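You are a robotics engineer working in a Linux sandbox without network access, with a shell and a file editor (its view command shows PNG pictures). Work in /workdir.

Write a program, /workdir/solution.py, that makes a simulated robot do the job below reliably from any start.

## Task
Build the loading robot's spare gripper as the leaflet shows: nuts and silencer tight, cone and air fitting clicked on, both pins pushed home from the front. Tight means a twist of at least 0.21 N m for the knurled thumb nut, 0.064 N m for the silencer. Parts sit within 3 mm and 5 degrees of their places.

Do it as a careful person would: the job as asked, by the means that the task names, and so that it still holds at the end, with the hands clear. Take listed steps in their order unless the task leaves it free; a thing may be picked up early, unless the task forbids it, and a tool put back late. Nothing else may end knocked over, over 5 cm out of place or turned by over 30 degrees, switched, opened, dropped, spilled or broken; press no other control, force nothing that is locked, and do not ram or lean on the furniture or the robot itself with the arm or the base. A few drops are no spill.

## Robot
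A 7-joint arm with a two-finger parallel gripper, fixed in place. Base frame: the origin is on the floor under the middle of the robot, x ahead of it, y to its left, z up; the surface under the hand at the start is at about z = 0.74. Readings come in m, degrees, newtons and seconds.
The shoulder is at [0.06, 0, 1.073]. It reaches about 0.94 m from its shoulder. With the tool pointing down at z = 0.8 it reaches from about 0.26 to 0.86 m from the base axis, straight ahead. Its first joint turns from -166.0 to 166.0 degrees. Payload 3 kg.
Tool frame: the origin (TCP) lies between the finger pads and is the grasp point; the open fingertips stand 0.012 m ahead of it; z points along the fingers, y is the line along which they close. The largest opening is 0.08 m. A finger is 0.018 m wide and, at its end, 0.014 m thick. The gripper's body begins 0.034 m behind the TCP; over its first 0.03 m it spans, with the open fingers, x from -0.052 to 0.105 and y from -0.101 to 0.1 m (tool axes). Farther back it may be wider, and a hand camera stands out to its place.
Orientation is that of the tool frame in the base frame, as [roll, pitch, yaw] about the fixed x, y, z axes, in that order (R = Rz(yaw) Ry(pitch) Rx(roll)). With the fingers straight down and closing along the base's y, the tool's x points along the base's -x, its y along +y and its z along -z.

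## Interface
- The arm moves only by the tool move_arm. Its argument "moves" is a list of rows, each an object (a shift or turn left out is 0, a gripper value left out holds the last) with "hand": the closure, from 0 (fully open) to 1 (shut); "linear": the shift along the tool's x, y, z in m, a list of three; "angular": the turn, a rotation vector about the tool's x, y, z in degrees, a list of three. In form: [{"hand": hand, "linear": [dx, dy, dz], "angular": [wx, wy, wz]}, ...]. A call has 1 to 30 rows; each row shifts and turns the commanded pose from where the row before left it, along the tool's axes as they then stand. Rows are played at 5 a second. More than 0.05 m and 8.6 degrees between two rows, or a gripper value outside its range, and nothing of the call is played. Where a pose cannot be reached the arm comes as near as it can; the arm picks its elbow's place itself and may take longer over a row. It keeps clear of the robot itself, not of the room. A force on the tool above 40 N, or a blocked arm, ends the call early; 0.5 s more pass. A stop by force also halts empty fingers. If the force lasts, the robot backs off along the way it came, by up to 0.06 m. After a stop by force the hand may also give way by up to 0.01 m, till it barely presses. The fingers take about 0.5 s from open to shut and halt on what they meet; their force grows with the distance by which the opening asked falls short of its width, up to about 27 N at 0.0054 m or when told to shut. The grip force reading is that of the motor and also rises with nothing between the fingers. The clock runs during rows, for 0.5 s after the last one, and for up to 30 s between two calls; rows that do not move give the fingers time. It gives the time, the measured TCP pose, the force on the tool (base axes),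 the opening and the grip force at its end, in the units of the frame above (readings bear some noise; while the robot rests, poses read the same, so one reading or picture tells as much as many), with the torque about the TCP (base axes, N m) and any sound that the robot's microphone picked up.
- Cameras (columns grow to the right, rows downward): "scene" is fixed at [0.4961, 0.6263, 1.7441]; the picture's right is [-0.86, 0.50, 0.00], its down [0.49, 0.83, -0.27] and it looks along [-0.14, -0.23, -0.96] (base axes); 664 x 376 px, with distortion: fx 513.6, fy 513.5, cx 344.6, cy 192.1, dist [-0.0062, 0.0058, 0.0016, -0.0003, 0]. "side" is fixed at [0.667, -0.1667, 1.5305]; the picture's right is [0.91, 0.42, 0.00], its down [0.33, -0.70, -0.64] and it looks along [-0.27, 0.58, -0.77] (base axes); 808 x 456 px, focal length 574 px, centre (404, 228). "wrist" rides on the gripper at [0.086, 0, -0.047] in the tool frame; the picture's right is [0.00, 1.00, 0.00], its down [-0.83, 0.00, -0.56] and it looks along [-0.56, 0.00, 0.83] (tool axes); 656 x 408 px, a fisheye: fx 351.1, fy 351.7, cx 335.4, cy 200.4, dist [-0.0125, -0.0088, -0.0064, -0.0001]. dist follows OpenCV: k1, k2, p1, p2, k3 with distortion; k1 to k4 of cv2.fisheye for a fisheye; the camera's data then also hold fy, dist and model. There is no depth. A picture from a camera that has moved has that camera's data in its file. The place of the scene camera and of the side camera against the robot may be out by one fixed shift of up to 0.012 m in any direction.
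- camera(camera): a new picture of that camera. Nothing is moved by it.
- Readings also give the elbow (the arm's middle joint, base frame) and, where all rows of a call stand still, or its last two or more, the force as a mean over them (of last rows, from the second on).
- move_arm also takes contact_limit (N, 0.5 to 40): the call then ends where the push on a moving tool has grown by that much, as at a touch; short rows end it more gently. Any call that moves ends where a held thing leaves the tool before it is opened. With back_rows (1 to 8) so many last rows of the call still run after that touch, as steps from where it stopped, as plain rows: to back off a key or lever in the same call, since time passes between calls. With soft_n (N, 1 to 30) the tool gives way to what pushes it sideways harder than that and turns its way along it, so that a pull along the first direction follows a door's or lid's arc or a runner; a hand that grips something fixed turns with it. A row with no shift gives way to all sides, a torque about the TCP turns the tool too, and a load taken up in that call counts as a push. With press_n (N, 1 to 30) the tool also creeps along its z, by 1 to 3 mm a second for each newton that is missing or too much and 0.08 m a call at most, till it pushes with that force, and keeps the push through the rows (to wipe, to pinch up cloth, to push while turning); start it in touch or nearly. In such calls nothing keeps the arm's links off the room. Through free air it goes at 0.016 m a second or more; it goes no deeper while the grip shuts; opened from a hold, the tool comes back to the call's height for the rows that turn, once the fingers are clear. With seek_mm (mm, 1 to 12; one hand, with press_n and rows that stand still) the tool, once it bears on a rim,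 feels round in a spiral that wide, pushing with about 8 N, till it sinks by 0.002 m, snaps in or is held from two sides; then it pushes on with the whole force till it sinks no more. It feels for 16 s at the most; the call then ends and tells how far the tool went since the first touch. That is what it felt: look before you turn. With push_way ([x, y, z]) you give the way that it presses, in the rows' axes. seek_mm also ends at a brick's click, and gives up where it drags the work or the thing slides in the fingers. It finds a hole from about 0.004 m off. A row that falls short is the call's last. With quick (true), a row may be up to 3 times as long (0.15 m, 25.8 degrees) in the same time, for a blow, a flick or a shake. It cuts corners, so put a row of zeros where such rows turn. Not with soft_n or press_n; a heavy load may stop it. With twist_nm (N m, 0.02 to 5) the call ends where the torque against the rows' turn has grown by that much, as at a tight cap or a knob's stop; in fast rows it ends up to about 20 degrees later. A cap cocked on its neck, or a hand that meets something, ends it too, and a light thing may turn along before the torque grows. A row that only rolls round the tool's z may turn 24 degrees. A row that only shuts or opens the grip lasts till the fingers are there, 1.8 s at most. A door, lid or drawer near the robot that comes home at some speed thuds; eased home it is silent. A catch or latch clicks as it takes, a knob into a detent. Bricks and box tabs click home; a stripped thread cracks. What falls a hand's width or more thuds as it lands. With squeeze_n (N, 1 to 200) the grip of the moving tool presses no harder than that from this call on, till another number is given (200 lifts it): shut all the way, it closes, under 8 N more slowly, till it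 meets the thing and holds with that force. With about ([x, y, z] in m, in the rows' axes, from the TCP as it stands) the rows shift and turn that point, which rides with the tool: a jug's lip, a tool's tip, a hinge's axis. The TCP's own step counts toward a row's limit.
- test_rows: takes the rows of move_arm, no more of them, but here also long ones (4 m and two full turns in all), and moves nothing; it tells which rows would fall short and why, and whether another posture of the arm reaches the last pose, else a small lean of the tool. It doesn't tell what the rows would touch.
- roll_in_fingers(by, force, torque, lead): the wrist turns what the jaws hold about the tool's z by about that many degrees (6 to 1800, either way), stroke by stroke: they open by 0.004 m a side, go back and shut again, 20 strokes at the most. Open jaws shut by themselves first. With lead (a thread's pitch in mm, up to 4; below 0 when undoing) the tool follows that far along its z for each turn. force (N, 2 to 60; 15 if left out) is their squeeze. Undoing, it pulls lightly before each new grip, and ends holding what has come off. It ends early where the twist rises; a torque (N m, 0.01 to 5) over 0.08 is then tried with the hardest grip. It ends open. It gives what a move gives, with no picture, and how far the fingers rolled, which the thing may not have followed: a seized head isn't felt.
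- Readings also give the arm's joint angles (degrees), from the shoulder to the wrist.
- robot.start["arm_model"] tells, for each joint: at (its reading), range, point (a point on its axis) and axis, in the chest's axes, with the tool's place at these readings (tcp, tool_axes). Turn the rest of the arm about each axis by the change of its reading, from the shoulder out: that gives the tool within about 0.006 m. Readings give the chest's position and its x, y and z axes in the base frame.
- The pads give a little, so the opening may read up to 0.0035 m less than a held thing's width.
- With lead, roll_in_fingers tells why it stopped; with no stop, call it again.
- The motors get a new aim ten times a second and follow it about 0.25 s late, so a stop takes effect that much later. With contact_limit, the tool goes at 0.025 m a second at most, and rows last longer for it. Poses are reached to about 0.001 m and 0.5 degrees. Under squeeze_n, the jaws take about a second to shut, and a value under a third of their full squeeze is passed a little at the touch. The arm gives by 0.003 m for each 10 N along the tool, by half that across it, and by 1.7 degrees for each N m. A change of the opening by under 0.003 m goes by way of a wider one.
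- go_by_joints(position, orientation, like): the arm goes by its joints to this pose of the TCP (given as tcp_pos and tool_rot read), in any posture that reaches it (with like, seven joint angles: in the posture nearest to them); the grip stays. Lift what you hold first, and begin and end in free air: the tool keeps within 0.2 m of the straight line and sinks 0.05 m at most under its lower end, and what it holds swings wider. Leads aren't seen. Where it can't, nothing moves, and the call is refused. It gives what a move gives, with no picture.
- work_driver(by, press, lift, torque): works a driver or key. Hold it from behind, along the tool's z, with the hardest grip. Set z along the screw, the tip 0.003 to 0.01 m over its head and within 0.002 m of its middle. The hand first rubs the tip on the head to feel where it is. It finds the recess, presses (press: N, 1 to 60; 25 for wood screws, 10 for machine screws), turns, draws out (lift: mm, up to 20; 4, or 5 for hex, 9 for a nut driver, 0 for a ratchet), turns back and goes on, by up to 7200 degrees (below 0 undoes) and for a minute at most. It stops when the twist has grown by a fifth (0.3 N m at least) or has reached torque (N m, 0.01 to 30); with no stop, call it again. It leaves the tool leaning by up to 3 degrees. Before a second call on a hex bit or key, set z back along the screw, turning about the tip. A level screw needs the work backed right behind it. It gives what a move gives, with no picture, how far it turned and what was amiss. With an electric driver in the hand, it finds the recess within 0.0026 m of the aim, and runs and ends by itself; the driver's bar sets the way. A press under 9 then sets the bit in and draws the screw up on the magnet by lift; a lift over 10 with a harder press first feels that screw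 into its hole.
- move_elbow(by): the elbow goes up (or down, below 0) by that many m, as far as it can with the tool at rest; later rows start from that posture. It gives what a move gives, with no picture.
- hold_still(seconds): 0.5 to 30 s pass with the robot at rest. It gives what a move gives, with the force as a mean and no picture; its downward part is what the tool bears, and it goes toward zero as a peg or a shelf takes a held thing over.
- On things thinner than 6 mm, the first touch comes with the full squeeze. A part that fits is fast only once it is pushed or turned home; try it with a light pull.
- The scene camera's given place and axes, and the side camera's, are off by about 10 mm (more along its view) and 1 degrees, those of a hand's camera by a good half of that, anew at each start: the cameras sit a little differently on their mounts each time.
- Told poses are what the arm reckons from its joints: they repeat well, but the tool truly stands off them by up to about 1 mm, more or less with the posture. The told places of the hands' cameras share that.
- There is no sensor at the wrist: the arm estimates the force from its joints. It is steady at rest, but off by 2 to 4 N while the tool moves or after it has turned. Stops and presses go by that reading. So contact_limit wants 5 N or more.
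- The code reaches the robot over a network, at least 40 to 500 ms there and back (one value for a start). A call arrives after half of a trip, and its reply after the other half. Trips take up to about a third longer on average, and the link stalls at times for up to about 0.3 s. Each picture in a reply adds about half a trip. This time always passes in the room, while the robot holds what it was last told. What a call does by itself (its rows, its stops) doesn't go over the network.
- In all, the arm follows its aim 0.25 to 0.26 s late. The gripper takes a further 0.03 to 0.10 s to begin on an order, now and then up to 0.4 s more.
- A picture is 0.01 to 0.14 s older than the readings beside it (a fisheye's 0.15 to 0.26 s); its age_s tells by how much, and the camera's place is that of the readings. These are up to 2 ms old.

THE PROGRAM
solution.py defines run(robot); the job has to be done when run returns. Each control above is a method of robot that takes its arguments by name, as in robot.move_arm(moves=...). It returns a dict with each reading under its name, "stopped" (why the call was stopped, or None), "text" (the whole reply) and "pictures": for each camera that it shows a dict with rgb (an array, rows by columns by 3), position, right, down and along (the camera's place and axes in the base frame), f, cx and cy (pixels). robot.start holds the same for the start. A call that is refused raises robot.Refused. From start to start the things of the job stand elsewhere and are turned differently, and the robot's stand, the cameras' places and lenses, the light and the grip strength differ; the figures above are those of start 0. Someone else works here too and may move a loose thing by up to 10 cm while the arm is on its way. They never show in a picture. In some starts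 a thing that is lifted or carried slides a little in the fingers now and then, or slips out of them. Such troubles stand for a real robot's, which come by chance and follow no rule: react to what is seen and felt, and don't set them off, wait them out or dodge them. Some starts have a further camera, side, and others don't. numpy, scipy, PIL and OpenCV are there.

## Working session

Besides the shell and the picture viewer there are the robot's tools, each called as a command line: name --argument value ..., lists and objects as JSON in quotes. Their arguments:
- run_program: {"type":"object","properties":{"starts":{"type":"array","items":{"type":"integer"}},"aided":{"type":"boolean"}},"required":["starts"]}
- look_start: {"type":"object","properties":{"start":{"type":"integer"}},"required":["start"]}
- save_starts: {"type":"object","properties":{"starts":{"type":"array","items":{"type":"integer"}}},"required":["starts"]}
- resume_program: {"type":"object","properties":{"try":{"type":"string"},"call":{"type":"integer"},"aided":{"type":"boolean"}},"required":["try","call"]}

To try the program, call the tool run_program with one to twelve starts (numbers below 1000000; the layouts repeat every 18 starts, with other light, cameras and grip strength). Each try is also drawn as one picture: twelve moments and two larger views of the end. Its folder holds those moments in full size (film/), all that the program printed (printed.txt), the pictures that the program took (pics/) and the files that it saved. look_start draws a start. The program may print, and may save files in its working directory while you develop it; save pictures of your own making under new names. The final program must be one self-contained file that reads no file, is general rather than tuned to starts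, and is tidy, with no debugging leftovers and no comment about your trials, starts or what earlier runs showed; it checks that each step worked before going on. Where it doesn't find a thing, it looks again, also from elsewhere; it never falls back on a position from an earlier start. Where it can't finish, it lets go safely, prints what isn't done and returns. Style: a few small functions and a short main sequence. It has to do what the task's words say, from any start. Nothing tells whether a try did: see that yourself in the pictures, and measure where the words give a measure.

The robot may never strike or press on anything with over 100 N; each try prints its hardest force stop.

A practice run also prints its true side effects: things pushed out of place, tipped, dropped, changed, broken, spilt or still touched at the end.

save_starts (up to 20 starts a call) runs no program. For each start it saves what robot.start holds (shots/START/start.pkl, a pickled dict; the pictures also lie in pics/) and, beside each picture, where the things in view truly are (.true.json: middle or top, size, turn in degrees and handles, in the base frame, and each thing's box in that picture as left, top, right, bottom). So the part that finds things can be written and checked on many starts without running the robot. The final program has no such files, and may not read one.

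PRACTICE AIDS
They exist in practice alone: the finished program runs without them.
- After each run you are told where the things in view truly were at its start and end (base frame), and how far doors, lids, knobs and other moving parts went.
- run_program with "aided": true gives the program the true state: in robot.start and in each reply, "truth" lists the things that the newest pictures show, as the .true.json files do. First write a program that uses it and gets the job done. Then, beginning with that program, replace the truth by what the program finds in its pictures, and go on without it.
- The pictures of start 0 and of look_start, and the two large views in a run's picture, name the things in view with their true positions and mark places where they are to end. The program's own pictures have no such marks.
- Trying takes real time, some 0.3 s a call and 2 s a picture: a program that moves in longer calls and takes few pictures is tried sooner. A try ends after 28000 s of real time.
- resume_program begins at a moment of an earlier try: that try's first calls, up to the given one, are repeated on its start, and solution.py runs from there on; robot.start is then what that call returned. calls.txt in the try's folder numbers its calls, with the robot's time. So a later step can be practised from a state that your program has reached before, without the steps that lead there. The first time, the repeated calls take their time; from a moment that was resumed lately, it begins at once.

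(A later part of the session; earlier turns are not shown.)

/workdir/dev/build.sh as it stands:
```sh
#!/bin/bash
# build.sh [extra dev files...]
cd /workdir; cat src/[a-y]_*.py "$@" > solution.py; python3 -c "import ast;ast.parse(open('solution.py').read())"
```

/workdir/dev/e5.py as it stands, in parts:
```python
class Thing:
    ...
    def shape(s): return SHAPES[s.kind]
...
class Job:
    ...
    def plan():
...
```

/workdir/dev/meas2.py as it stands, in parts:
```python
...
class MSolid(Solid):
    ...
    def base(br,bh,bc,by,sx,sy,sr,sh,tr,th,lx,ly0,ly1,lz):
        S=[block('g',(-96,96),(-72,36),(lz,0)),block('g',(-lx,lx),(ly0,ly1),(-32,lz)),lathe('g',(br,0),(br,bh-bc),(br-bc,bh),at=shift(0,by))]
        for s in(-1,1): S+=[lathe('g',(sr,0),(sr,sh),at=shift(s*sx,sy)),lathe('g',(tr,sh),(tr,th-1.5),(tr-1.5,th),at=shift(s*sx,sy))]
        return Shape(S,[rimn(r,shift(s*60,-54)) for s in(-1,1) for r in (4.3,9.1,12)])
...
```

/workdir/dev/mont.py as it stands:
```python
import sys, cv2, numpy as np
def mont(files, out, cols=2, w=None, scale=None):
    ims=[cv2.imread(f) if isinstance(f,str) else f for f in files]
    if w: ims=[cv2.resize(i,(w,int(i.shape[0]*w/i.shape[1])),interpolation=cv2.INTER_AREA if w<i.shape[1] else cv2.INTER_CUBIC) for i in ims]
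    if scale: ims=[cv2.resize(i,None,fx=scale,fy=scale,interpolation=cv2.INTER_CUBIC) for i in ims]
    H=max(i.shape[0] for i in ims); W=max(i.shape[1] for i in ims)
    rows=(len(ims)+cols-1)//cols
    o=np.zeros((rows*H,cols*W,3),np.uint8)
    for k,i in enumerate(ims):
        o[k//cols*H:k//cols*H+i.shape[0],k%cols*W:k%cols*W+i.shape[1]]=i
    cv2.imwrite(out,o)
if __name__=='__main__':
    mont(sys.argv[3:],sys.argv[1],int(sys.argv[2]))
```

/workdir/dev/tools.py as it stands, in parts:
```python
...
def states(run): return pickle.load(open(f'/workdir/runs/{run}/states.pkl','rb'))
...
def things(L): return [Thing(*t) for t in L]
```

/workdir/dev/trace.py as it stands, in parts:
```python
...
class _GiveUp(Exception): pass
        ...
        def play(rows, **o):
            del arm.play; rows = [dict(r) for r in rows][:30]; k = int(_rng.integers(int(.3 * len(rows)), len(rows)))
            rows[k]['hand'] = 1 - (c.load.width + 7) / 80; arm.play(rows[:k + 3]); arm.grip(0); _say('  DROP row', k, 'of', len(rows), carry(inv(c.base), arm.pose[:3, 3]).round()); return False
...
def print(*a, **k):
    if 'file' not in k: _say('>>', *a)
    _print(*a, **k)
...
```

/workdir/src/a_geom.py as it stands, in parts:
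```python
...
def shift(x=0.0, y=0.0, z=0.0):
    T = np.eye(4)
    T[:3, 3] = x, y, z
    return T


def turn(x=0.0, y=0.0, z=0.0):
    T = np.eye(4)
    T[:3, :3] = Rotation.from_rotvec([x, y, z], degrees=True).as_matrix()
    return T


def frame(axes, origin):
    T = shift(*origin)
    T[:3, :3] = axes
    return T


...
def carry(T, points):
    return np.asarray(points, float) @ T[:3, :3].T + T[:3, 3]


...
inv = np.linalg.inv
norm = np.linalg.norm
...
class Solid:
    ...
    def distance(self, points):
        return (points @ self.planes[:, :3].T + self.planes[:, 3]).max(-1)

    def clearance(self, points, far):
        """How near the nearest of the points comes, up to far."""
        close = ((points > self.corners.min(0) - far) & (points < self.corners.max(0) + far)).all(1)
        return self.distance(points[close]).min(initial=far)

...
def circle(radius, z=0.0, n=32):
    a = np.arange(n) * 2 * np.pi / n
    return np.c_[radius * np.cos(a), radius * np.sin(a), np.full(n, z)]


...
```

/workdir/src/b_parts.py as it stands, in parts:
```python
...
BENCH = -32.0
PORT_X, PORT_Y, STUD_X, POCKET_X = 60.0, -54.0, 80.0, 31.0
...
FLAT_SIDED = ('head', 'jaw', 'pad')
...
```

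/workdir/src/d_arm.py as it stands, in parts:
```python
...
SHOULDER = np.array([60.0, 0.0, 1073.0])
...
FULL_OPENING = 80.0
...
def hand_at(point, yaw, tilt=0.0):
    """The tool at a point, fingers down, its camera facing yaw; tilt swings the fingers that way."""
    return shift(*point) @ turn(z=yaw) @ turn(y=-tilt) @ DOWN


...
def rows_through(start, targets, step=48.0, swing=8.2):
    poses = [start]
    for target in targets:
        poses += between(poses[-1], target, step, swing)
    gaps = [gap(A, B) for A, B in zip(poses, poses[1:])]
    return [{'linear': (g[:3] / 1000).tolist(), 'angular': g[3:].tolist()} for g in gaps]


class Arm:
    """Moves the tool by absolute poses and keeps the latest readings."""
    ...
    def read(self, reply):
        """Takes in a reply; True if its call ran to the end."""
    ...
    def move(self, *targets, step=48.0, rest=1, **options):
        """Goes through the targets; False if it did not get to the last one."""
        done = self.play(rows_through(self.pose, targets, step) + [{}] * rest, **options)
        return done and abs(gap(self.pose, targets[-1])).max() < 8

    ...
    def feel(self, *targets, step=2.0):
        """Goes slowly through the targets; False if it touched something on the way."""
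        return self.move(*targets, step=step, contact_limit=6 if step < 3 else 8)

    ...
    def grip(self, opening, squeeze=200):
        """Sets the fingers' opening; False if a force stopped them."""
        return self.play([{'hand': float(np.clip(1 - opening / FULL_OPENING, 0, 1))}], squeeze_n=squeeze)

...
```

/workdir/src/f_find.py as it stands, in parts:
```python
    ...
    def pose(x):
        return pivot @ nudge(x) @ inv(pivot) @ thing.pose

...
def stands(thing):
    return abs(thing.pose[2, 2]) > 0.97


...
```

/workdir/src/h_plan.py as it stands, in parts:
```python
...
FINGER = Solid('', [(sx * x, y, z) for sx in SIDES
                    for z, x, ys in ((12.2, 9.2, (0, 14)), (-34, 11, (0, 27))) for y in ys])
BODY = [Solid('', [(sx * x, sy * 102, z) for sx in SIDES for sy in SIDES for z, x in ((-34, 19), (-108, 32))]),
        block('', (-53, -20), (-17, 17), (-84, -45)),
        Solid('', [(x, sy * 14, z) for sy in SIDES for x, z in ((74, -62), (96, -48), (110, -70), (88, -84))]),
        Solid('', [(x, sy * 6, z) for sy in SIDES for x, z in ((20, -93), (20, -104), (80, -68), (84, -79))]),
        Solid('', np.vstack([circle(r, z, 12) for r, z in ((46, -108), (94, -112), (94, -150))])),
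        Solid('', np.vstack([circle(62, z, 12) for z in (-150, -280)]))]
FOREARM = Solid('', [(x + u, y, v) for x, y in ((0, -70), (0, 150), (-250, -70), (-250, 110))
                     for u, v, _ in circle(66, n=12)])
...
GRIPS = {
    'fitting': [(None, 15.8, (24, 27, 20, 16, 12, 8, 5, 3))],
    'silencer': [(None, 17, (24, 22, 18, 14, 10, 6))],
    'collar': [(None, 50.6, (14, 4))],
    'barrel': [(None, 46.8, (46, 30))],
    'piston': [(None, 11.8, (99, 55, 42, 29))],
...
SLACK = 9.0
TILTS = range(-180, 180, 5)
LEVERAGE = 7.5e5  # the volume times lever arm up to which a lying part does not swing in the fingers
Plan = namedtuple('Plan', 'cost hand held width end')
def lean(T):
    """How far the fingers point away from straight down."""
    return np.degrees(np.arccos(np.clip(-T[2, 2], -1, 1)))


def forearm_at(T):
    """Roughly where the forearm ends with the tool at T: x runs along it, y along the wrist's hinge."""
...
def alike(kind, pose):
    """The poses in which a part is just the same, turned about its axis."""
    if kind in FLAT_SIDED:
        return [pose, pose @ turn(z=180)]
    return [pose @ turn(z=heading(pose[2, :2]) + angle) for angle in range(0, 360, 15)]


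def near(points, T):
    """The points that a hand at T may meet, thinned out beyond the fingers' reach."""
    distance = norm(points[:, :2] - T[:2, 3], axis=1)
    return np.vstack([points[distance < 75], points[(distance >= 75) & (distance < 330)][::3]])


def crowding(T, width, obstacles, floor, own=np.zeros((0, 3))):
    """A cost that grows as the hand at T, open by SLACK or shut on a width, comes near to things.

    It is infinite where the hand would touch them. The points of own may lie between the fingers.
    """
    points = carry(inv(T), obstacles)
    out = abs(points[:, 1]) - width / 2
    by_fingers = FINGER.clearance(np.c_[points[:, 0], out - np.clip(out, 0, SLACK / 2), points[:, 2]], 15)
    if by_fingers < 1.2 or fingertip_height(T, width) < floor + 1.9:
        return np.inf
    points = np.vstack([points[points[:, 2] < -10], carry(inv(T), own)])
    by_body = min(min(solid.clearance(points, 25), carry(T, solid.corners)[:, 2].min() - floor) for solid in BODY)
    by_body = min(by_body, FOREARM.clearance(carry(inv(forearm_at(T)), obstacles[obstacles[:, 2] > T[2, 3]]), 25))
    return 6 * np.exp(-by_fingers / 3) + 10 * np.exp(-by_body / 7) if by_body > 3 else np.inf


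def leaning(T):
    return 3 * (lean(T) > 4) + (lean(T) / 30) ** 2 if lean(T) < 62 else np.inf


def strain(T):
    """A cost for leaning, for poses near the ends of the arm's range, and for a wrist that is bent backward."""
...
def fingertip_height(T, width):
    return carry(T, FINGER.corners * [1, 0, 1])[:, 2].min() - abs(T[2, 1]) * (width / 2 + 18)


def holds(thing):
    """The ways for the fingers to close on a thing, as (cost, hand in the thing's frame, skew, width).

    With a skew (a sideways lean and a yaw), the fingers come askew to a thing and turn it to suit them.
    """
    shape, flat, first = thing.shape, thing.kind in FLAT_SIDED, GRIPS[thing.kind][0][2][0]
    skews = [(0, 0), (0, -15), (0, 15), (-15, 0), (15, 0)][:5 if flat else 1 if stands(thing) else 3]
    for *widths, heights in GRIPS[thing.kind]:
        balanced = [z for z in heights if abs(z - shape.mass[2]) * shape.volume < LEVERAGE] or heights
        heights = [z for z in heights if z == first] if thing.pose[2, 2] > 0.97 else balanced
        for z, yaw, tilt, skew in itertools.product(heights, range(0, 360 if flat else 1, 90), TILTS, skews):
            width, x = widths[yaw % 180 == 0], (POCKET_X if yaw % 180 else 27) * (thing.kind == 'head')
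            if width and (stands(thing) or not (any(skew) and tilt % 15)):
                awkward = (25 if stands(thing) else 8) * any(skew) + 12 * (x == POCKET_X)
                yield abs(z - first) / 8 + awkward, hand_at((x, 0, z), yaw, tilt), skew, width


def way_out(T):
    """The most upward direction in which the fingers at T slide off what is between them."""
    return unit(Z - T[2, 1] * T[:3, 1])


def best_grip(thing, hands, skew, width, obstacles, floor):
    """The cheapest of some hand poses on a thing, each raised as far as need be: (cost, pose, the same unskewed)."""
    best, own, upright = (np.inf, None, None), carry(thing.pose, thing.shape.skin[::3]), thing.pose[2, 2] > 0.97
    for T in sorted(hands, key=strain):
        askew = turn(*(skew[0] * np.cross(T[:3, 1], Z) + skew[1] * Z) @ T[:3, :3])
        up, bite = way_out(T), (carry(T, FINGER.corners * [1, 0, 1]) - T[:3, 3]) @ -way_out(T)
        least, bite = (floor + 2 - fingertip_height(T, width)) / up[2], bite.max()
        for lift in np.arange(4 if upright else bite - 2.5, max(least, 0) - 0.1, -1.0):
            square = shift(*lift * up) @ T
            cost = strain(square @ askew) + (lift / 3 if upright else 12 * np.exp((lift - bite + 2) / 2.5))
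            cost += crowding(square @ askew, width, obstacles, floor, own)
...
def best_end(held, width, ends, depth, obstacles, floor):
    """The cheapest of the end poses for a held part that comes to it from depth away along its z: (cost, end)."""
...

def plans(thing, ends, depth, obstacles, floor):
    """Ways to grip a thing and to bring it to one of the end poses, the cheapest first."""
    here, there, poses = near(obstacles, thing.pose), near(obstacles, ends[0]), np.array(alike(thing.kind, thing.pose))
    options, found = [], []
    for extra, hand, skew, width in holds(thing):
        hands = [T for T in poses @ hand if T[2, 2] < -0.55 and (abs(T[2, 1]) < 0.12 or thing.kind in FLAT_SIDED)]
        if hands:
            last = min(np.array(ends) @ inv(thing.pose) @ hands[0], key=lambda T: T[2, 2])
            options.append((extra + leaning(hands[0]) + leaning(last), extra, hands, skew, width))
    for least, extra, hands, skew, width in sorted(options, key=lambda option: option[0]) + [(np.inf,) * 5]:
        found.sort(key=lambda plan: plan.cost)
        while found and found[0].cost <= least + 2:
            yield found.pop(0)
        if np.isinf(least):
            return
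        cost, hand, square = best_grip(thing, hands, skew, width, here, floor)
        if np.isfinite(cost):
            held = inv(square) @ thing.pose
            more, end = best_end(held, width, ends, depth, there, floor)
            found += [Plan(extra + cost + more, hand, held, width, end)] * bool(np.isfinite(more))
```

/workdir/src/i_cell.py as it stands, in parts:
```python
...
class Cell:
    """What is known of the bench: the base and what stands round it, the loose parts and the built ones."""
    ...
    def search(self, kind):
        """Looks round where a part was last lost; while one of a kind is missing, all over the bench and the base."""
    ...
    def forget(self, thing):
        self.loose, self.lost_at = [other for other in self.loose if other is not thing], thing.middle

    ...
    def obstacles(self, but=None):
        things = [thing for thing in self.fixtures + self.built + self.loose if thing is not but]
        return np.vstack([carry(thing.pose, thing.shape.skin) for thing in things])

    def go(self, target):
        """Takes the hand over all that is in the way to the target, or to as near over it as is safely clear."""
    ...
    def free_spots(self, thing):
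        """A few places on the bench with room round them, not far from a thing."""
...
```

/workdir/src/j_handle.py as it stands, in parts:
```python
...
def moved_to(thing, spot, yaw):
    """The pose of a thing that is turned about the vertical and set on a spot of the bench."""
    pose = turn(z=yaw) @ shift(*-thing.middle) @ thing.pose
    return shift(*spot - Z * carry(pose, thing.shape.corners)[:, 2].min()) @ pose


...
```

View /tmp/a.png

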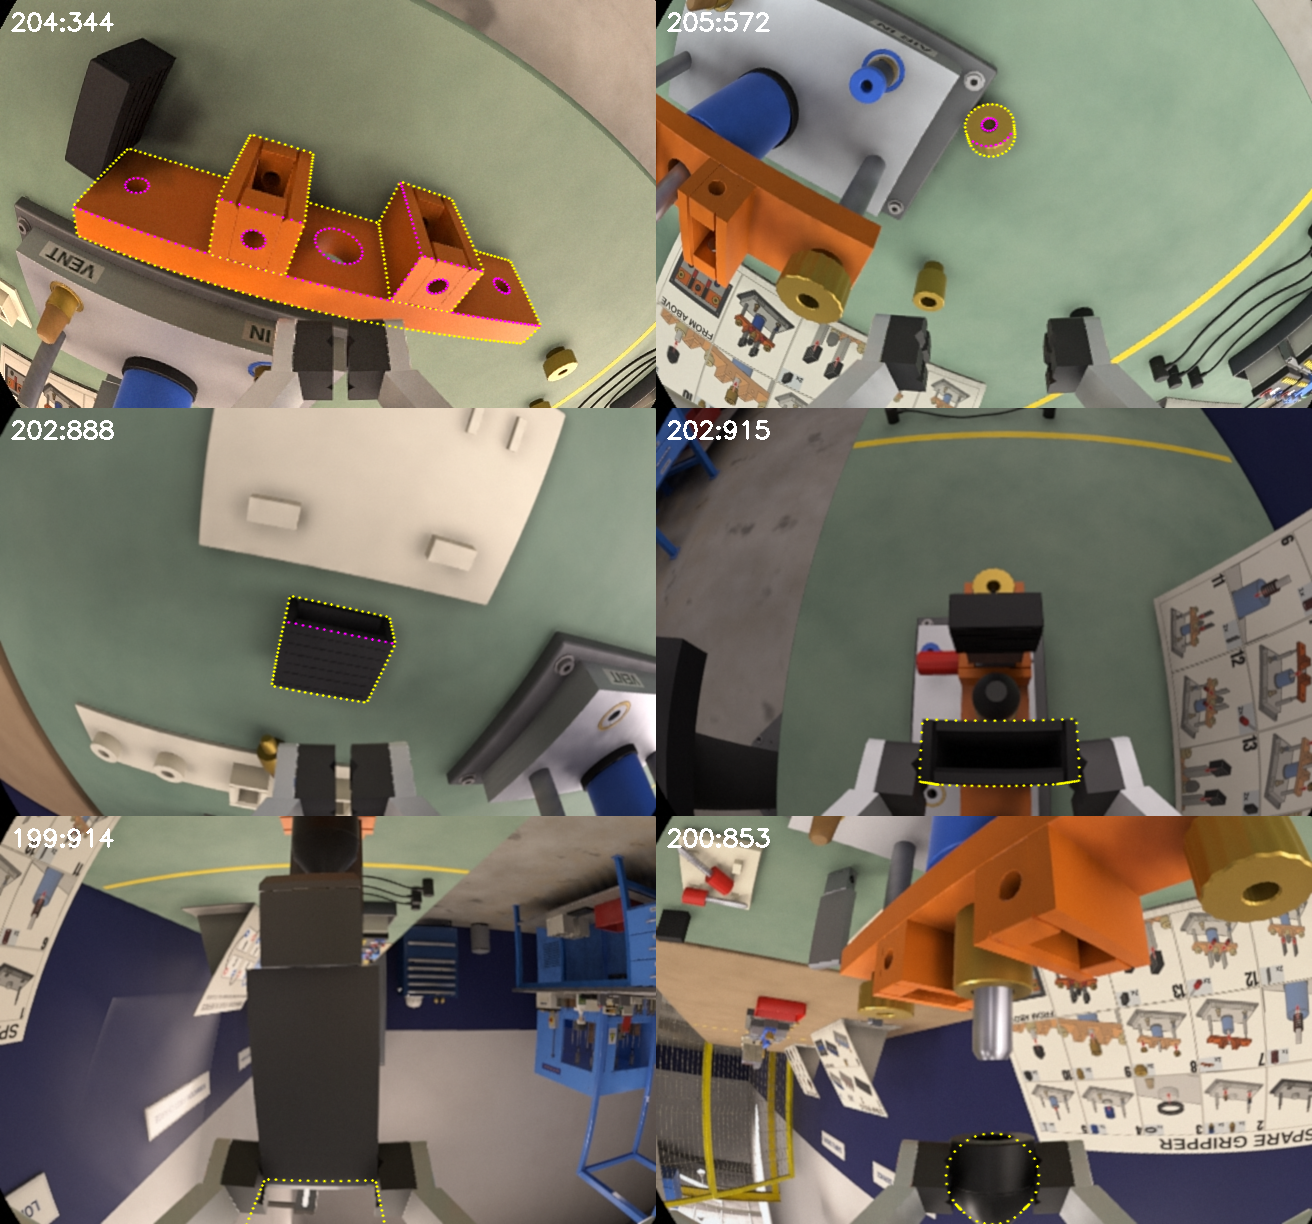

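```bash
cd /workdir && grep -h -c "regard" runs/016_start*/trace.txt | paste -sd+ | bc; grep -H "regard" runs/016_start*/trace.txt | grep -v "regard True 2[17] " | sed 's/runs.016_start//; s/.trace.txt//; s/  */ /g' | cut -c1-150
cat > /tmp/t70.py <<'E'
exec(open('/workdir/dev/tools.py').read())
for run,k,pos,rot,w in (('016_start204',344,[196.2,439.6,802.8],[-162.9,29,-123.2],34),('016_start205',572,[181.4,547.8,818.1],[-179.8,-35.6,-79.2],37.8),('016_start202',888,[553.5,-89.6,763.3],[179.9,30,-166.5],49.7)):
    st=states(run)[k,'look']; T=frame(Rotation.from_euler('xyz',rot,degrees=True).as_matrix(),pos); out=[]
    for t in things(st['built']+st['loose']+st['fixtures']):
        p=carry(inv(T)@t.pose,t.shape.skin); q=np.c_[p[:,0],abs(p[:,1])-w/2,p[:,2]]
        d=[FINGER.distance(q).min()]+[s.distance(p).min() for s in BODY]+[FOREARM.distance(carry(inv(forearm_at(T))@t.pose,t.shape.skin)).min()]
        if min(d)<10: out.append((t.kind,np.round(d).tolist()))
    print(run,out,fingertip_height(T,w-9)-740)
E
export OMP_NUM_THREADS=1; python3 /tmp/t70.py
```

```text
199:#538 897s regard True 249 [-1.3 -0.1 0.8 0. 1.9 -0. ] 0.52 0.6 err [-2. 0.3 -0.3] tilt 1
199:#914 1629s regard True 249 [-4.9 0. -5.8 0.5 88.7 0.1] 0.19 0.75 err [38.3 -1.2 42.1] tilt 5
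199:#919 1640s regard True 255 [-4.6 -0. -1.3 -0.5 -1.4 0.3] 0.0 0.69 err [38. 0.1 42.5] tilt 4
200:#853 1934s regard True 249 [-3.9 -0.2 -3.7 0.1 64.1 -0.2] 0.43 0.68 err [-1.3 -1.9 0.4] tilt 1
202:#766 1599s regard False 255 [ 0.5 0.1 4.4 -0.3 -49.1 -0. ] 0.28 0.52 err [-0.2 -3.9 22.3] tilt 92
202:#792 1645s regard True 249 [-0.2 -0. -0.1 -0.1 0.6 0.2] 0.58 0.63 err [ 0.2 0.4 -0.3] tilt 1
205:#1083 2260s regard True 249 [ 0.1 0. 0.5 -0. -1.7 0.1] 0.55 0.55 err [ 0.1 0.1 -0.7] tilt 3
206:#998 2013s regard True 249 [-0.9 -0. 1.4 0.1 11.9 0.2] 0.59 0.72 err [ 3.2 -1.3 -0.5] tilt 0
206:#1204 2437s regard False 249 [ 1. -0.1 0.9 0.2 -0.3 -0.3] 0.39 0.5 err [-0.7 -0.3 0.2] tilt 1
206:#1207 2442s regard True 249 [ 0.4 -0. -0. 0. 0.3 0. ] 0.53 0.53 err [-0.7 0.2 0.1] tilt 1
211:#47 99s regard True 249 [ 2.5 0. -3. 0.6 -0.6 -0. ] 0.56 0.74 err [0.3 0. 0.2] tilt 0
016_start204 [('head', [0.0, 44.0, 55.0, 96.0, 100.0, 119.0, 160.0, 177.0])] 40.29730490630391
016_start205 [('head', [9.0, -1.0, 37.0, 56.0, 60.0, 76.0, 115.0, 121.0]), ('nut', [15.0, 5.0, 45.0, 40.0, 48.0, 65.0, 105.0, 114.0])] 62.73274048193241
016_start202 [('pad', [0.0, 34.0, 45.0, 85.0, 88.0, 108.0, 150.0, 161.0]), ('rack', [11.0, 24.0, 47.0, 7.0, 22.0, 69.0, 106.0, 164.0])] 8.076540190764604bash: bc: command not found
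```

```bash
cd /workdir && cat > dev/e20.py <<'E'

def run(robot):
    np.set_printoptions(suppress=True, precision=1, linewidth=200)
    arm = Arm(robot); cell = Cell(arm)
    K = {'gripper jaw': 'jaw', 'jaw pad': 'pad', 'air fitting': 'fitting', 'knurled thumb nut': 'nut', 'drive cone': 'cone', 'return spring': 'spring', 'rod bush': 'bush'}
    todo = [t for t in cell.loose if not stands(t) and t.kind != 'pin'] * 3
    todo += [[t for t in cell.loose if t.kind == k][0] for k in ('nut', 'pad')]
    for n, t in enumerate(todo):
        try:
            c = carry(t.pose, t.shape.mass); top = carry(t.pose, t.shape.skin); top = top[norm(top[:, :2] - c[:2], axis=1) < 12][:, 2].max()
            obs = cell.obstacles(t); tree = cKDTree(obs[:, :2])
            dirs = circle(1, n=12); room = [min(tree.query((c + d * s)[:2])[0] for s in (20, 40)) - 0.1 * abs(norm((c + 40 * d - SHOULDER)[:2]) - 500) for d in dirs]
            d = dirs[np.argsort(room)[::-1][(0, 2, 4)[n % 3]]]
            hands = [hand_at([c[0], c[1], top + 12], yaw) for yaw in range(0, 360, 15)]
            cost = [strain(T) + crowding(T, 0, obs, cell.floor) + crowding(shift(*40 * d) @ T, 0, obs, cell.floor) for T in hands]
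            T = hands[int(np.argmin(cost))]
            if np.isinf(min(cost)): print('no way', t.kind); continue
            cell.go(shift(z=20) @ T); arm.grip(0); arm.move(shift(z=8) @ T)
            arm.feel(shift(z=-6) @ T); z0 = arm.pose[2, 3] - T[2, 3]; f0 = arm.force
            if n % 2: arm.move(shift(*40 * d - 1.5 * Z) @ arm.pose, step=4)
            else: arm.play(rows_through(arm.pose, [shift(*40 * d) @ arm.pose], 4), press_n=6)
            f1, z1 = arm.force, arm.pose[2, 3] - T[2, 3]
            arm.move(shift(z=25) @ arm.pose, step=8)
            before = t.middle; cell.forget(t); cell.search(t.kind)
            new = min((u for u in cell.loose if u.kind == t.kind), key=lambda u: norm(u.middle - before))
            print(t.kind, 'pos' if n % 2 else 'press', 'z', round(z0, 1), round(z1, 1), f0, f1, 'axis.d', round(abs(t.pose[:3, 2] @ d), 2), 'moved along', round((new.middle - before) @ d), 'across', round(np.cross(new.middle - before, d)[2]), 'z', round(t.pose[2, 2], 1), round(new.pose[2, 2], 1))
            t.pose = new.pose; cell.loose = [t if u is new else u for u in cell.loose]
        except Trouble as e: print('trouble', e)
E
dev/build.sh dev/e20.py
```

```text
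(no output)
```

run_program --starts '[0,3,7]'

```text
start 0: the program ran to its end; ended at 233 s after 98 calls; force stops 1, the hardest at 40 N; side effects: none; picture: runs/017_start0/film.png
truly, at the start (base frame, m): seal collar middle [0.194, 0.629, 0.744], turned -111.0 degrees; cylinder barrel middle [0.245, 0.49, 0.769], turned 55.0 degrees; piston middle [0.196, 0.409, 0.796], turned 138.0 degrees; return spring middle [0.294, 0.675, 0.756], turned -70.0 degrees; gripper head middle [0.297, 0.286, 0.758], turned -42.0 degrees; rod bush middle [0.335, 0.54, 0.759], turned -78.0 degrees; gripper jaw middle [0.53, 0.47, 0.782], turned -171.0 degrees; lock pin middle [0.459, 0.163, 0.756], turned -45.0 degrees; jaw pad middle [0.462, 0.572, 0.757], turned -108.0 degrees; gripper jaw middle [0.665, 0.347, 0.745], turned -139.0 degrees; lock pin middle [0.502, 0.121, 0.756], turned -45.0 degrees; jaw pad middle [0.557, 0.229, 0.757], turned -160.0 degrees; drive cone middle [0.317, 0.615, 0.754], turned -50.0 degrees; knurled thumb nut middle [0.129, 0.432, 0.75], turned -36.0 degrees; knurled thumb nut middle [0.148, 0.546, 0.75], turned -10.0 degrees; air fitting middle [0.679, 0.226, 0.765], turned -45.0 degrees
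truly, at the end (base frame, m): seal collar middle [0.194, 0.629, 0.744], turned -111.0 degrees; cylinder barrel middle [0.245, 0.49, 0.769], turned 55.0 degrees; piston middle [0.196, 0.409, 0.796], turned 138.0 degrees; return spring middle [0.294, 0.675, 0.756], turned -70.0 degrees; gripper head middle [0.297, 0.286, 0.758], turned -42.0 degrees; rod bush middle [0.335, 0.54, 0.759], turned -78.0 degrees; gripper jaw middle [0.53, 0.47, 0.782], turned -171.0 degrees; lock pin middle [0.459, 0.163, 0.756], turned -45.0 degrees; jaw pad middle [0.444, 0.569, 0.757], turned -108.0 degrees; gripper jaw middle [0.618, 0.392, 0.745], turned -140.0 degrees; lock pin middle [0.502, 0.121, 0.756], turned -45.0 degrees; jaw pad middle [0.557, 0.229, 0.757], turned -160.0 degrees; drive cone middle [0.317, 0.615, 0.754], turned -50.0 degrees; knurled thumb nut middle [0.129, 0.432, 0.75], turned -36.0 degrees; knurled thumb nut middle [0.125, 0.533, 0.75], turned -10.0 degrees; air fitting middle [0.679, 0.226, 0.765], turned -45.0 degrees
jaw press z 0.4 0.3 [0.6 0.3 0.7] [ 1.  -0.1  3.2] axis.d 0.66 moved along 39 across 1 z -0.0 -0.0
jaw pos z 0.3 0.2 [0.2 0.  0.3] [ 0.9 -0.4  2.6] axis.d 0.19 moved along 30 across 0 z -0.0 -0.0
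jaw press z 0.4 0.4 [-0.4 -1.2 -0.2] [0.9 0.8 4.8] axis.d 0.98 moved along 38 across -1 z -0.0 -0.0
nut pos z 0.6 0.6 [-0.5 -0.6  2.4] [0.6 0.8 2.2] axis.d 0.0 moved along 26 across 1 z 1.0 1.0
pad press z 0.3 0.3 [ 1.2 -0.7 -0.6] [ 1.8 -0.2  0. ] axis.d 0.0 moved along 17 across 6 z 1.0 1.0

start 3: the program crashed; ended at 191 s after 100 calls; force stops 0; side effects: grip silencer on the floor; picture: runs/017_start3/film.png
truly, at the start (base frame, m): seal collar middle [-0.007, 0.56, 0.744], turned -60.0 degrees; cylinder barrel middle [0.288, 0.585, 0.769], turned 31.0 degrees; piston middle [0.432, 0.477, 0.796], turned 124.0 degrees; return spring middle [0.371, 0.508, 0.756], turned -125.0 degrees; gripper head middle [0.318, 0.239, 0.758], turned -45.0 degrees; rod bush middle [0.168, 0.441, 0.759], turned 31.0 degrees; gripper jaw middle [0.476, 0.206, 0.782], turned 53.0 degrees; lock pin middle [0.424, 0.128, 0.756], turned -45.0 degrees; jaw pad middle [0.742, 0.339, 0.757], turned -69.0 degrees; gripper jaw middle [0.572, 0.127, 0.782], turned 17.0 degrees; lock pin middle [0.466, 0.085, 0.756], turned -45.0 degrees; jaw pad middle [0.573, 0.346, 0.757], turned 59.0 degrees; drive cone middle [0.135, 0.494, 0.754], turned -19.0 degrees; knurled thumb nut middle [0.094, 0.433, 0.75], turned -34.0 degrees; knurled thumb nut middle [0.048, 0.511, 0.75], turned -92.0 degrees; air fitting middle [0.646, 0.21, 0.762], turned -137.0 degrees
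truly, at the end (base frame, m): seal collar middle [-0.007, 0.56, 0.744], turned -60.0 degrees; cylinder barrel middle [0.288, 0.585, 0.769], turned 31.0 degrees; piston middle [0.432, 0.477, 0.796], turned 124.0 degrees; return spring middle [0.371, 0.508, 0.756], turned -125.0 degrees; gripper head middle [0.318, 0.239, 0.758], turned -45.0 degrees; rod bush middle [0.168, 0.441, 0.759], turned 31.0 degrees; gripper jaw middle [0.476, 0.206, 0.782], turned 53.0 degrees; lock pin middle [0.424, 0.128, 0.756], turned -45.0 degrees; jaw pad middle [0.742, 0.339, 0.757], turned -69.0 degrees; gripper jaw middle [0.572, 0.127, 0.782], turned 17.0 degrees; lock pin middle [0.466, 0.085, 0.756], turned -45.0 degrees; jaw pad middle [0.573, 0.346, 0.757], turned 59.0 degrees; drive cone middle [0.135, 0.494, 0.754], turned -19.0 degrees; knurled thumb nut middle [0.094, 0.433, 0.75], turned -34.0 degrees; knurled thumb nut middle [0.048, 0.511, 0.75], turned -92.0 degrees; air fitting middle [0.646, 0.21, 0.762], turned -137.0 degrees
silencer press z -1.5 -1.7 [ 0.5 -0.6  0.6] [0.3 0.5 6.9] axis.d 0.94 moved along 39 across 1 z -0.2 -0.1
Traceback (most recent call last):
  File "solution.py", line 1724, in run
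    new = min((u for u in cell.loose if u.kind == t.kind), key=lambda u: norm(u.middle - before))
ValueError: min() iterable argument is empty

start 7: the program ran to its end; ended at 173 s after 90 calls; force stops 1, the hardest at 40 N; side effects: none; picture: runs/017_start7/film.png
truly, at the start (base frame, m): seal collar middle [0.008, 0.755, 0.744], turned 168.0 degrees; cylinder barrel middle [0.115, 0.527, 0.769], turned -153.0 degrees; piston middle [-0.055, 0.677, 0.796], turned 79.0 degrees; return spring middle [0.379, 0.362, 0.756], turned 109.0 degrees; gripper head middle [0.219, 0.345, 0.758], turned -43.0 degrees; rod bush middle [0.256, 0.668, 0.759], turned -175.0 degrees; gripper jaw middle [0.533, 0.328, 0.786], turned 66.0 degrees; lock pin middle [0.353, 0.269, 0.756], turned -45.0 degrees; jaw pad middle [0.487, 0.255, 0.757], turned -63.0 degrees; gripper jaw middle [0.469, 0.52, 0.782], turned 83.0 degrees; lock pin middle [0.395, 0.227, 0.756], turned -45.0 degrees; jaw pad middle [0.368, 0.601, 0.757], turned 23.0 degrees; drive cone middle [0.133, 0.765, 0.754], turned 151.0 degrees; knurled thumb nut middle [0.146, 0.664, 0.75], turned -26.0 degrees; knurled thumb nut middle [-0.028, 0.599, 0.75], turned -74.0 degrees; air fitting middle [0.6, 0.363, 0.748], turned -48.0 degrees
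truly, at the end (base frame, m): seal collar middle [0.008, 0.755, 0.744], turned 168.0 degrees; cylinder barrel middle [0.115, 0.527, 0.769], turned -153.0 degrees; piston middle [-0.055, 0.677, 0.796], turned 79.0 degrees; return spring middle [0.379, 0.362, 0.756], turned 109.0 degrees; gripper head middle [0.219, 0.345, 0.758], turned -43.0 degrees; rod bush middle [0.256, 0.668, 0.759], turned -175.0 degrees; gripper jaw middle [0.533, 0.328, 0.786], turned 66.0 degrees; lock pin middle [0.353, 0.269, 0.756], turned -45.0 degrees; jaw pad middle [0.487, 0.255, 0.757], turned -63.0 degrees; gripper jaw middle [0.469, 0.52, 0.782], turned 83.0 degrees; lock pin middle [0.395, 0.227, 0.756], turned -45.0 degrees; jaw pad middle [0.363, 0.615, 0.757], turned 23.0 degrees; drive cone middle [0.133, 0.765, 0.754], turned 151.0 degrees; knurled thumb nut middle [0.136, 0.659, 0.75], turned -28.0 degrees; knurled thumb nut middle [-0.028, 0.599, 0.75], turned -74.0 degrees; air fitting middle [0.589, 0.394, 0.748], turned 117.0 degrees
fitting press z -0.6 -0.8 [-0.7 -0.6 -0.2] [-1.5 -0.1  0.2] axis.d 0.95 moved along 3 across 1 z 0.0 0.0
fitting pos z -0.3 -2.0 [0.  0.4 1.7] [ 0.2 -0.7  0.6] axis.d 0.68 moved along 10 across -3 z 0.0 0.0
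fitting press z -0.7 -2.1 [-0.8  0.   0.3] [-0.7 -0.4  3.2] axis.d 0.06 moved along 21 across 0 z 0.0 0.0
nut pos z 0.6 1.7 [-0.5 -0.6  2.5] [ 0.8 -0.4  4.1] axis.d 0.0 moved along 12 across 0 z 1.0 1.0
pad press z 0.8 2.7 [0.3 0.3 0. ] [ 2.4 -3.2  8.5] axis.d 0.0 moved along 13 across 3 z 1.0 1.0
```

```bash
cd /workdir
python3 - <<'E'
import re
p='src/h_plan.py'; s=open(p).read()
s=s.replace('''    It is infinite where the hand would touch them. The points of own may lie between the fingers.
    """
    points = carry(inv(T), obstacles)
    out = abs(points[:, 1]) - width / 2
    by_fingers = FINGER.clearance(np.c_[points[:, 0], out - np.clip(out, 0, SLACK / 2), points[:, 2]], 15)
    if by_fingers < 1.2 or fingertip_height(T, width) < floor + 1.9:
        return np.inf
    points = np.vstack([points[points[:, 2] < -10], carry(inv(T), own)])
''','''    It is infinite where the hand would touch them. The points of own may lie between the fingers.
    """
    points, own = carry(inv(T), obstacles), carry(inv(T), own)
    out = abs(points[:, 1]) - width / 2
    by_fingers = min(FINGER.clearance(np.c_[points[:, 0], out - np.clip(out, 0, SLACK / 2), points[:, 2]], 15),
                     15 * (FINGER.clearance(np.c_[own[:, 0], abs(own[:, 1]) - (width + SLACK) / 2, own[:, 2]], 2) > 1))
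    if by_fingers < 1.2 or fingertip_height(T, width) < floor + 1.9:
        return np.inf
    points = np.vstack([points[points[:, 2] < -10], own])
''')
a=s.index('def holds(thing):'); b=s.index('def way_out(T):')
s=s[:a]+'''def holds(thing):
    """The ways for the fingers to close on a thing, as (cost, hand poses, skew, width).

    With a skew (a sideways lean and a yaw), the fingers come askew to a thing and turn it to suit them.
    """
    shape, flat, first = thing.shape, thing.kind in FLAT_SIDED, GRIPS[thing.kind][0][2][0]
    skews = [(0, 0), (0, -15), (0, 15), (-15, 0), (15, 0)][:5 if flat else 1 if stands(thing) else 3]
    poses = np.array(alike(thing.kind, thing.pose))
    for *widths, heights in GRIPS[thing.kind]:
        balanced = [z for z in heights if abs(z - shape.mass[2]) * shape.volume < LEVERAGE] or heights
        heights = [z for z in heights if z == first] if thing.pose[2, 2] > 0.97 else balanced
        for z, yaw, tilt, skew in itertools.product(heights, range(0, 360 if flat else 1, 90), TILTS, skews):
            width, x = widths[yaw % 180 == 0], (POCKET_X if yaw % 180 else 27) * (thing.kind == 'head')
            hands = [T for T in poses @ hand_at((x, 0, z), yaw, tilt) if T[2, 2] < -0.55 and (flat or abs(T[2, 1]) < 0.12)]
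            if width and hands and (stands(thing) or not (any(skew) and tilt % 15)):
                awkward = (25 if stands(thing) else 8) * any(skew) + 12 * (x == POCKET_X)
                yield abs(z - first) / 8 + awkward, hands, skew, width


def pinches(thing):
    """The like for fingers that close on a thing from any side, which does to take it elsewhere."""
    skin, middle = carry(thing.pose, thing.shape.skin), carry(thing.pose, thing.shape.mass)
    middle[2] = max(middle[2], skin[:, 2].max() - 15)
    for yaw, tilt, aside in itertools.product(range(0, 360, 15), range(-45, 46, 15), (0, -6, 6)):
        T = hand_at(middle + aside * turn(z=yaw)[:3, 0], yaw, tilt)
        x, y, _ = carry(inv(T), skin).T
        y = y[abs(x) < 12]
        if len(y) and np.ptp(y) + SLACK < FULL_OPENING:
            yield abs(aside) / 2, [T @ shift(y=(y.min() + y.max()) / 2)], (0, 0), np.ptp(y)


'''+s[b:]
a=s.index('def plans(thing')
s=s[:a]+'''def plans(thing, ends, depth, obstacles, floor, grips=holds):
    """Ways to grip a thing, coming from above, and to bring it to one of the end poses, the cheapest first."""
    here, there, options, found = near(obstacles, thing.pose), near(obstacles, ends[0]), [], []
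    for extra, hands, skew, width in grips(thing):
        last = min(np.array(ends) @ inv(thing.pose) @ hands[0], key=lambda T: T[2, 2])
        options.append((extra + leaning(hands[0]) + leaning(last), extra, hands, skew, width))
    for least, extra, hands, skew, width in sorted(options, key=lambda option: option[0]) + [(np.inf,) * 5]:
        found.sort(key=lambda plan: plan.cost)
        while found and found[0].cost <= least + 2:
            yield found.pop(0)
        if np.isinf(least):
            return
        cost, hand, square = best_grip(thing, hands, skew, width, here, floor)
        if cost < np.inf and all(crowding(shift(z=z) @ hand, width, here, floor) < np.inf for z in range(25, 130, 20)):
            held = inv(square) @ thing.pose
            more, end = best_end(held, width, ends, depth, there, floor)
            found += [Plan(extra + cost + more, hand, held, width, end)] * bool(np.isfinite(more))
'''
open(p,'w').write(s)
E
cat > /tmp/t71.py <<'E'
exec(open('/workdir/dev/tools.py').read())
def cell_of(st):
    c=Cell.__new__(Cell); c.base=st['base']; c.floor=c.base[2,3]+BENCH
    c.built,c.loose,c.fixtures=[things(st[n]) for n in ('built','loose','fixtures')]; return c
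if __name__=='__main__':
  for s,k in ((199,1228),(200,362),(202,80),(203,788),(206,194),(206,1362),(207,568),(207,801),(209,717),(204,344),(205,572),(202,888)):
    st=states(f'016_start{s}')[k,'look']; c=cell_of(st)
    t=min((t for t in c.loose if t.kind==st['before'][0]),key=lambda t:norm(t.pose-st['after'])); out=[]
    ends=[moved_to(t,next(c.free_spots(t))+5*Z,y) for y in range(0,360,30)]
    for g in (holds,pinches):
        t0=time.time(); p=next(plans(t,ends,0,c.obstacles(t),c.floor,g),None)
        out.append(f'{time.time()-t0:.0f}s '+(f'c{p.cost:.0f} lean{lean(p.hand):.0f} w{p.width:.0f} ang{np.degrees(np.arccos(abs(p.held[1,2]))):.0f} tip{fingertip_height(p.hand,p.width)-c.floor:.0f}' if p else '-'))
    print(s,k,t.kind,round(norm((t.middle-SHOULDER)[:2])),out)
E
export OMP_NUM_THREADS=1; python3 /tmp/t71.py
```

```text
199 1228 pad 650 ['1s -', '1s c13 lean30 w44 ang90 tip4']
200 362 spring 437 ['0s -', '0s c3 lean0 w36 ang40 tip18']
202 80 silencer 599 ['1s -', '1s c19 lean0 w40 ang10 tip6']
203 788 jaw 839 ['2s -', '1s -']
206 194 fitting 619 ['1s -', '1s c17 lean15 w37 ang7 tip3']
206 1362 pad 709 ['1s -', '1s c14 lean0 w45 ang23 tip3']
207 568 nut 359 ['0s -', '1s c18 lean30 w26 ang15 tip10']
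207 801 jaw 438 ['1s -', '1s c16 lean0 w64 ang44 tip3']
209 717 cone 690 ['0s -', '0s c3 lean0 w32 ang28 tip2']
204 344 head 463 ['0s c14 lean0 w25 ang90 tip12', '0s c2 lean0 w65 ang41 tip18']
205 572 nut 564 ['0s -', '1s c11 lean15 w31 ang52 tip6']
202 888 pad 512 ['0s c3 lean0 w41 ang90 tip2', '0s c3 lean0 w41 ang89 tip2']
```

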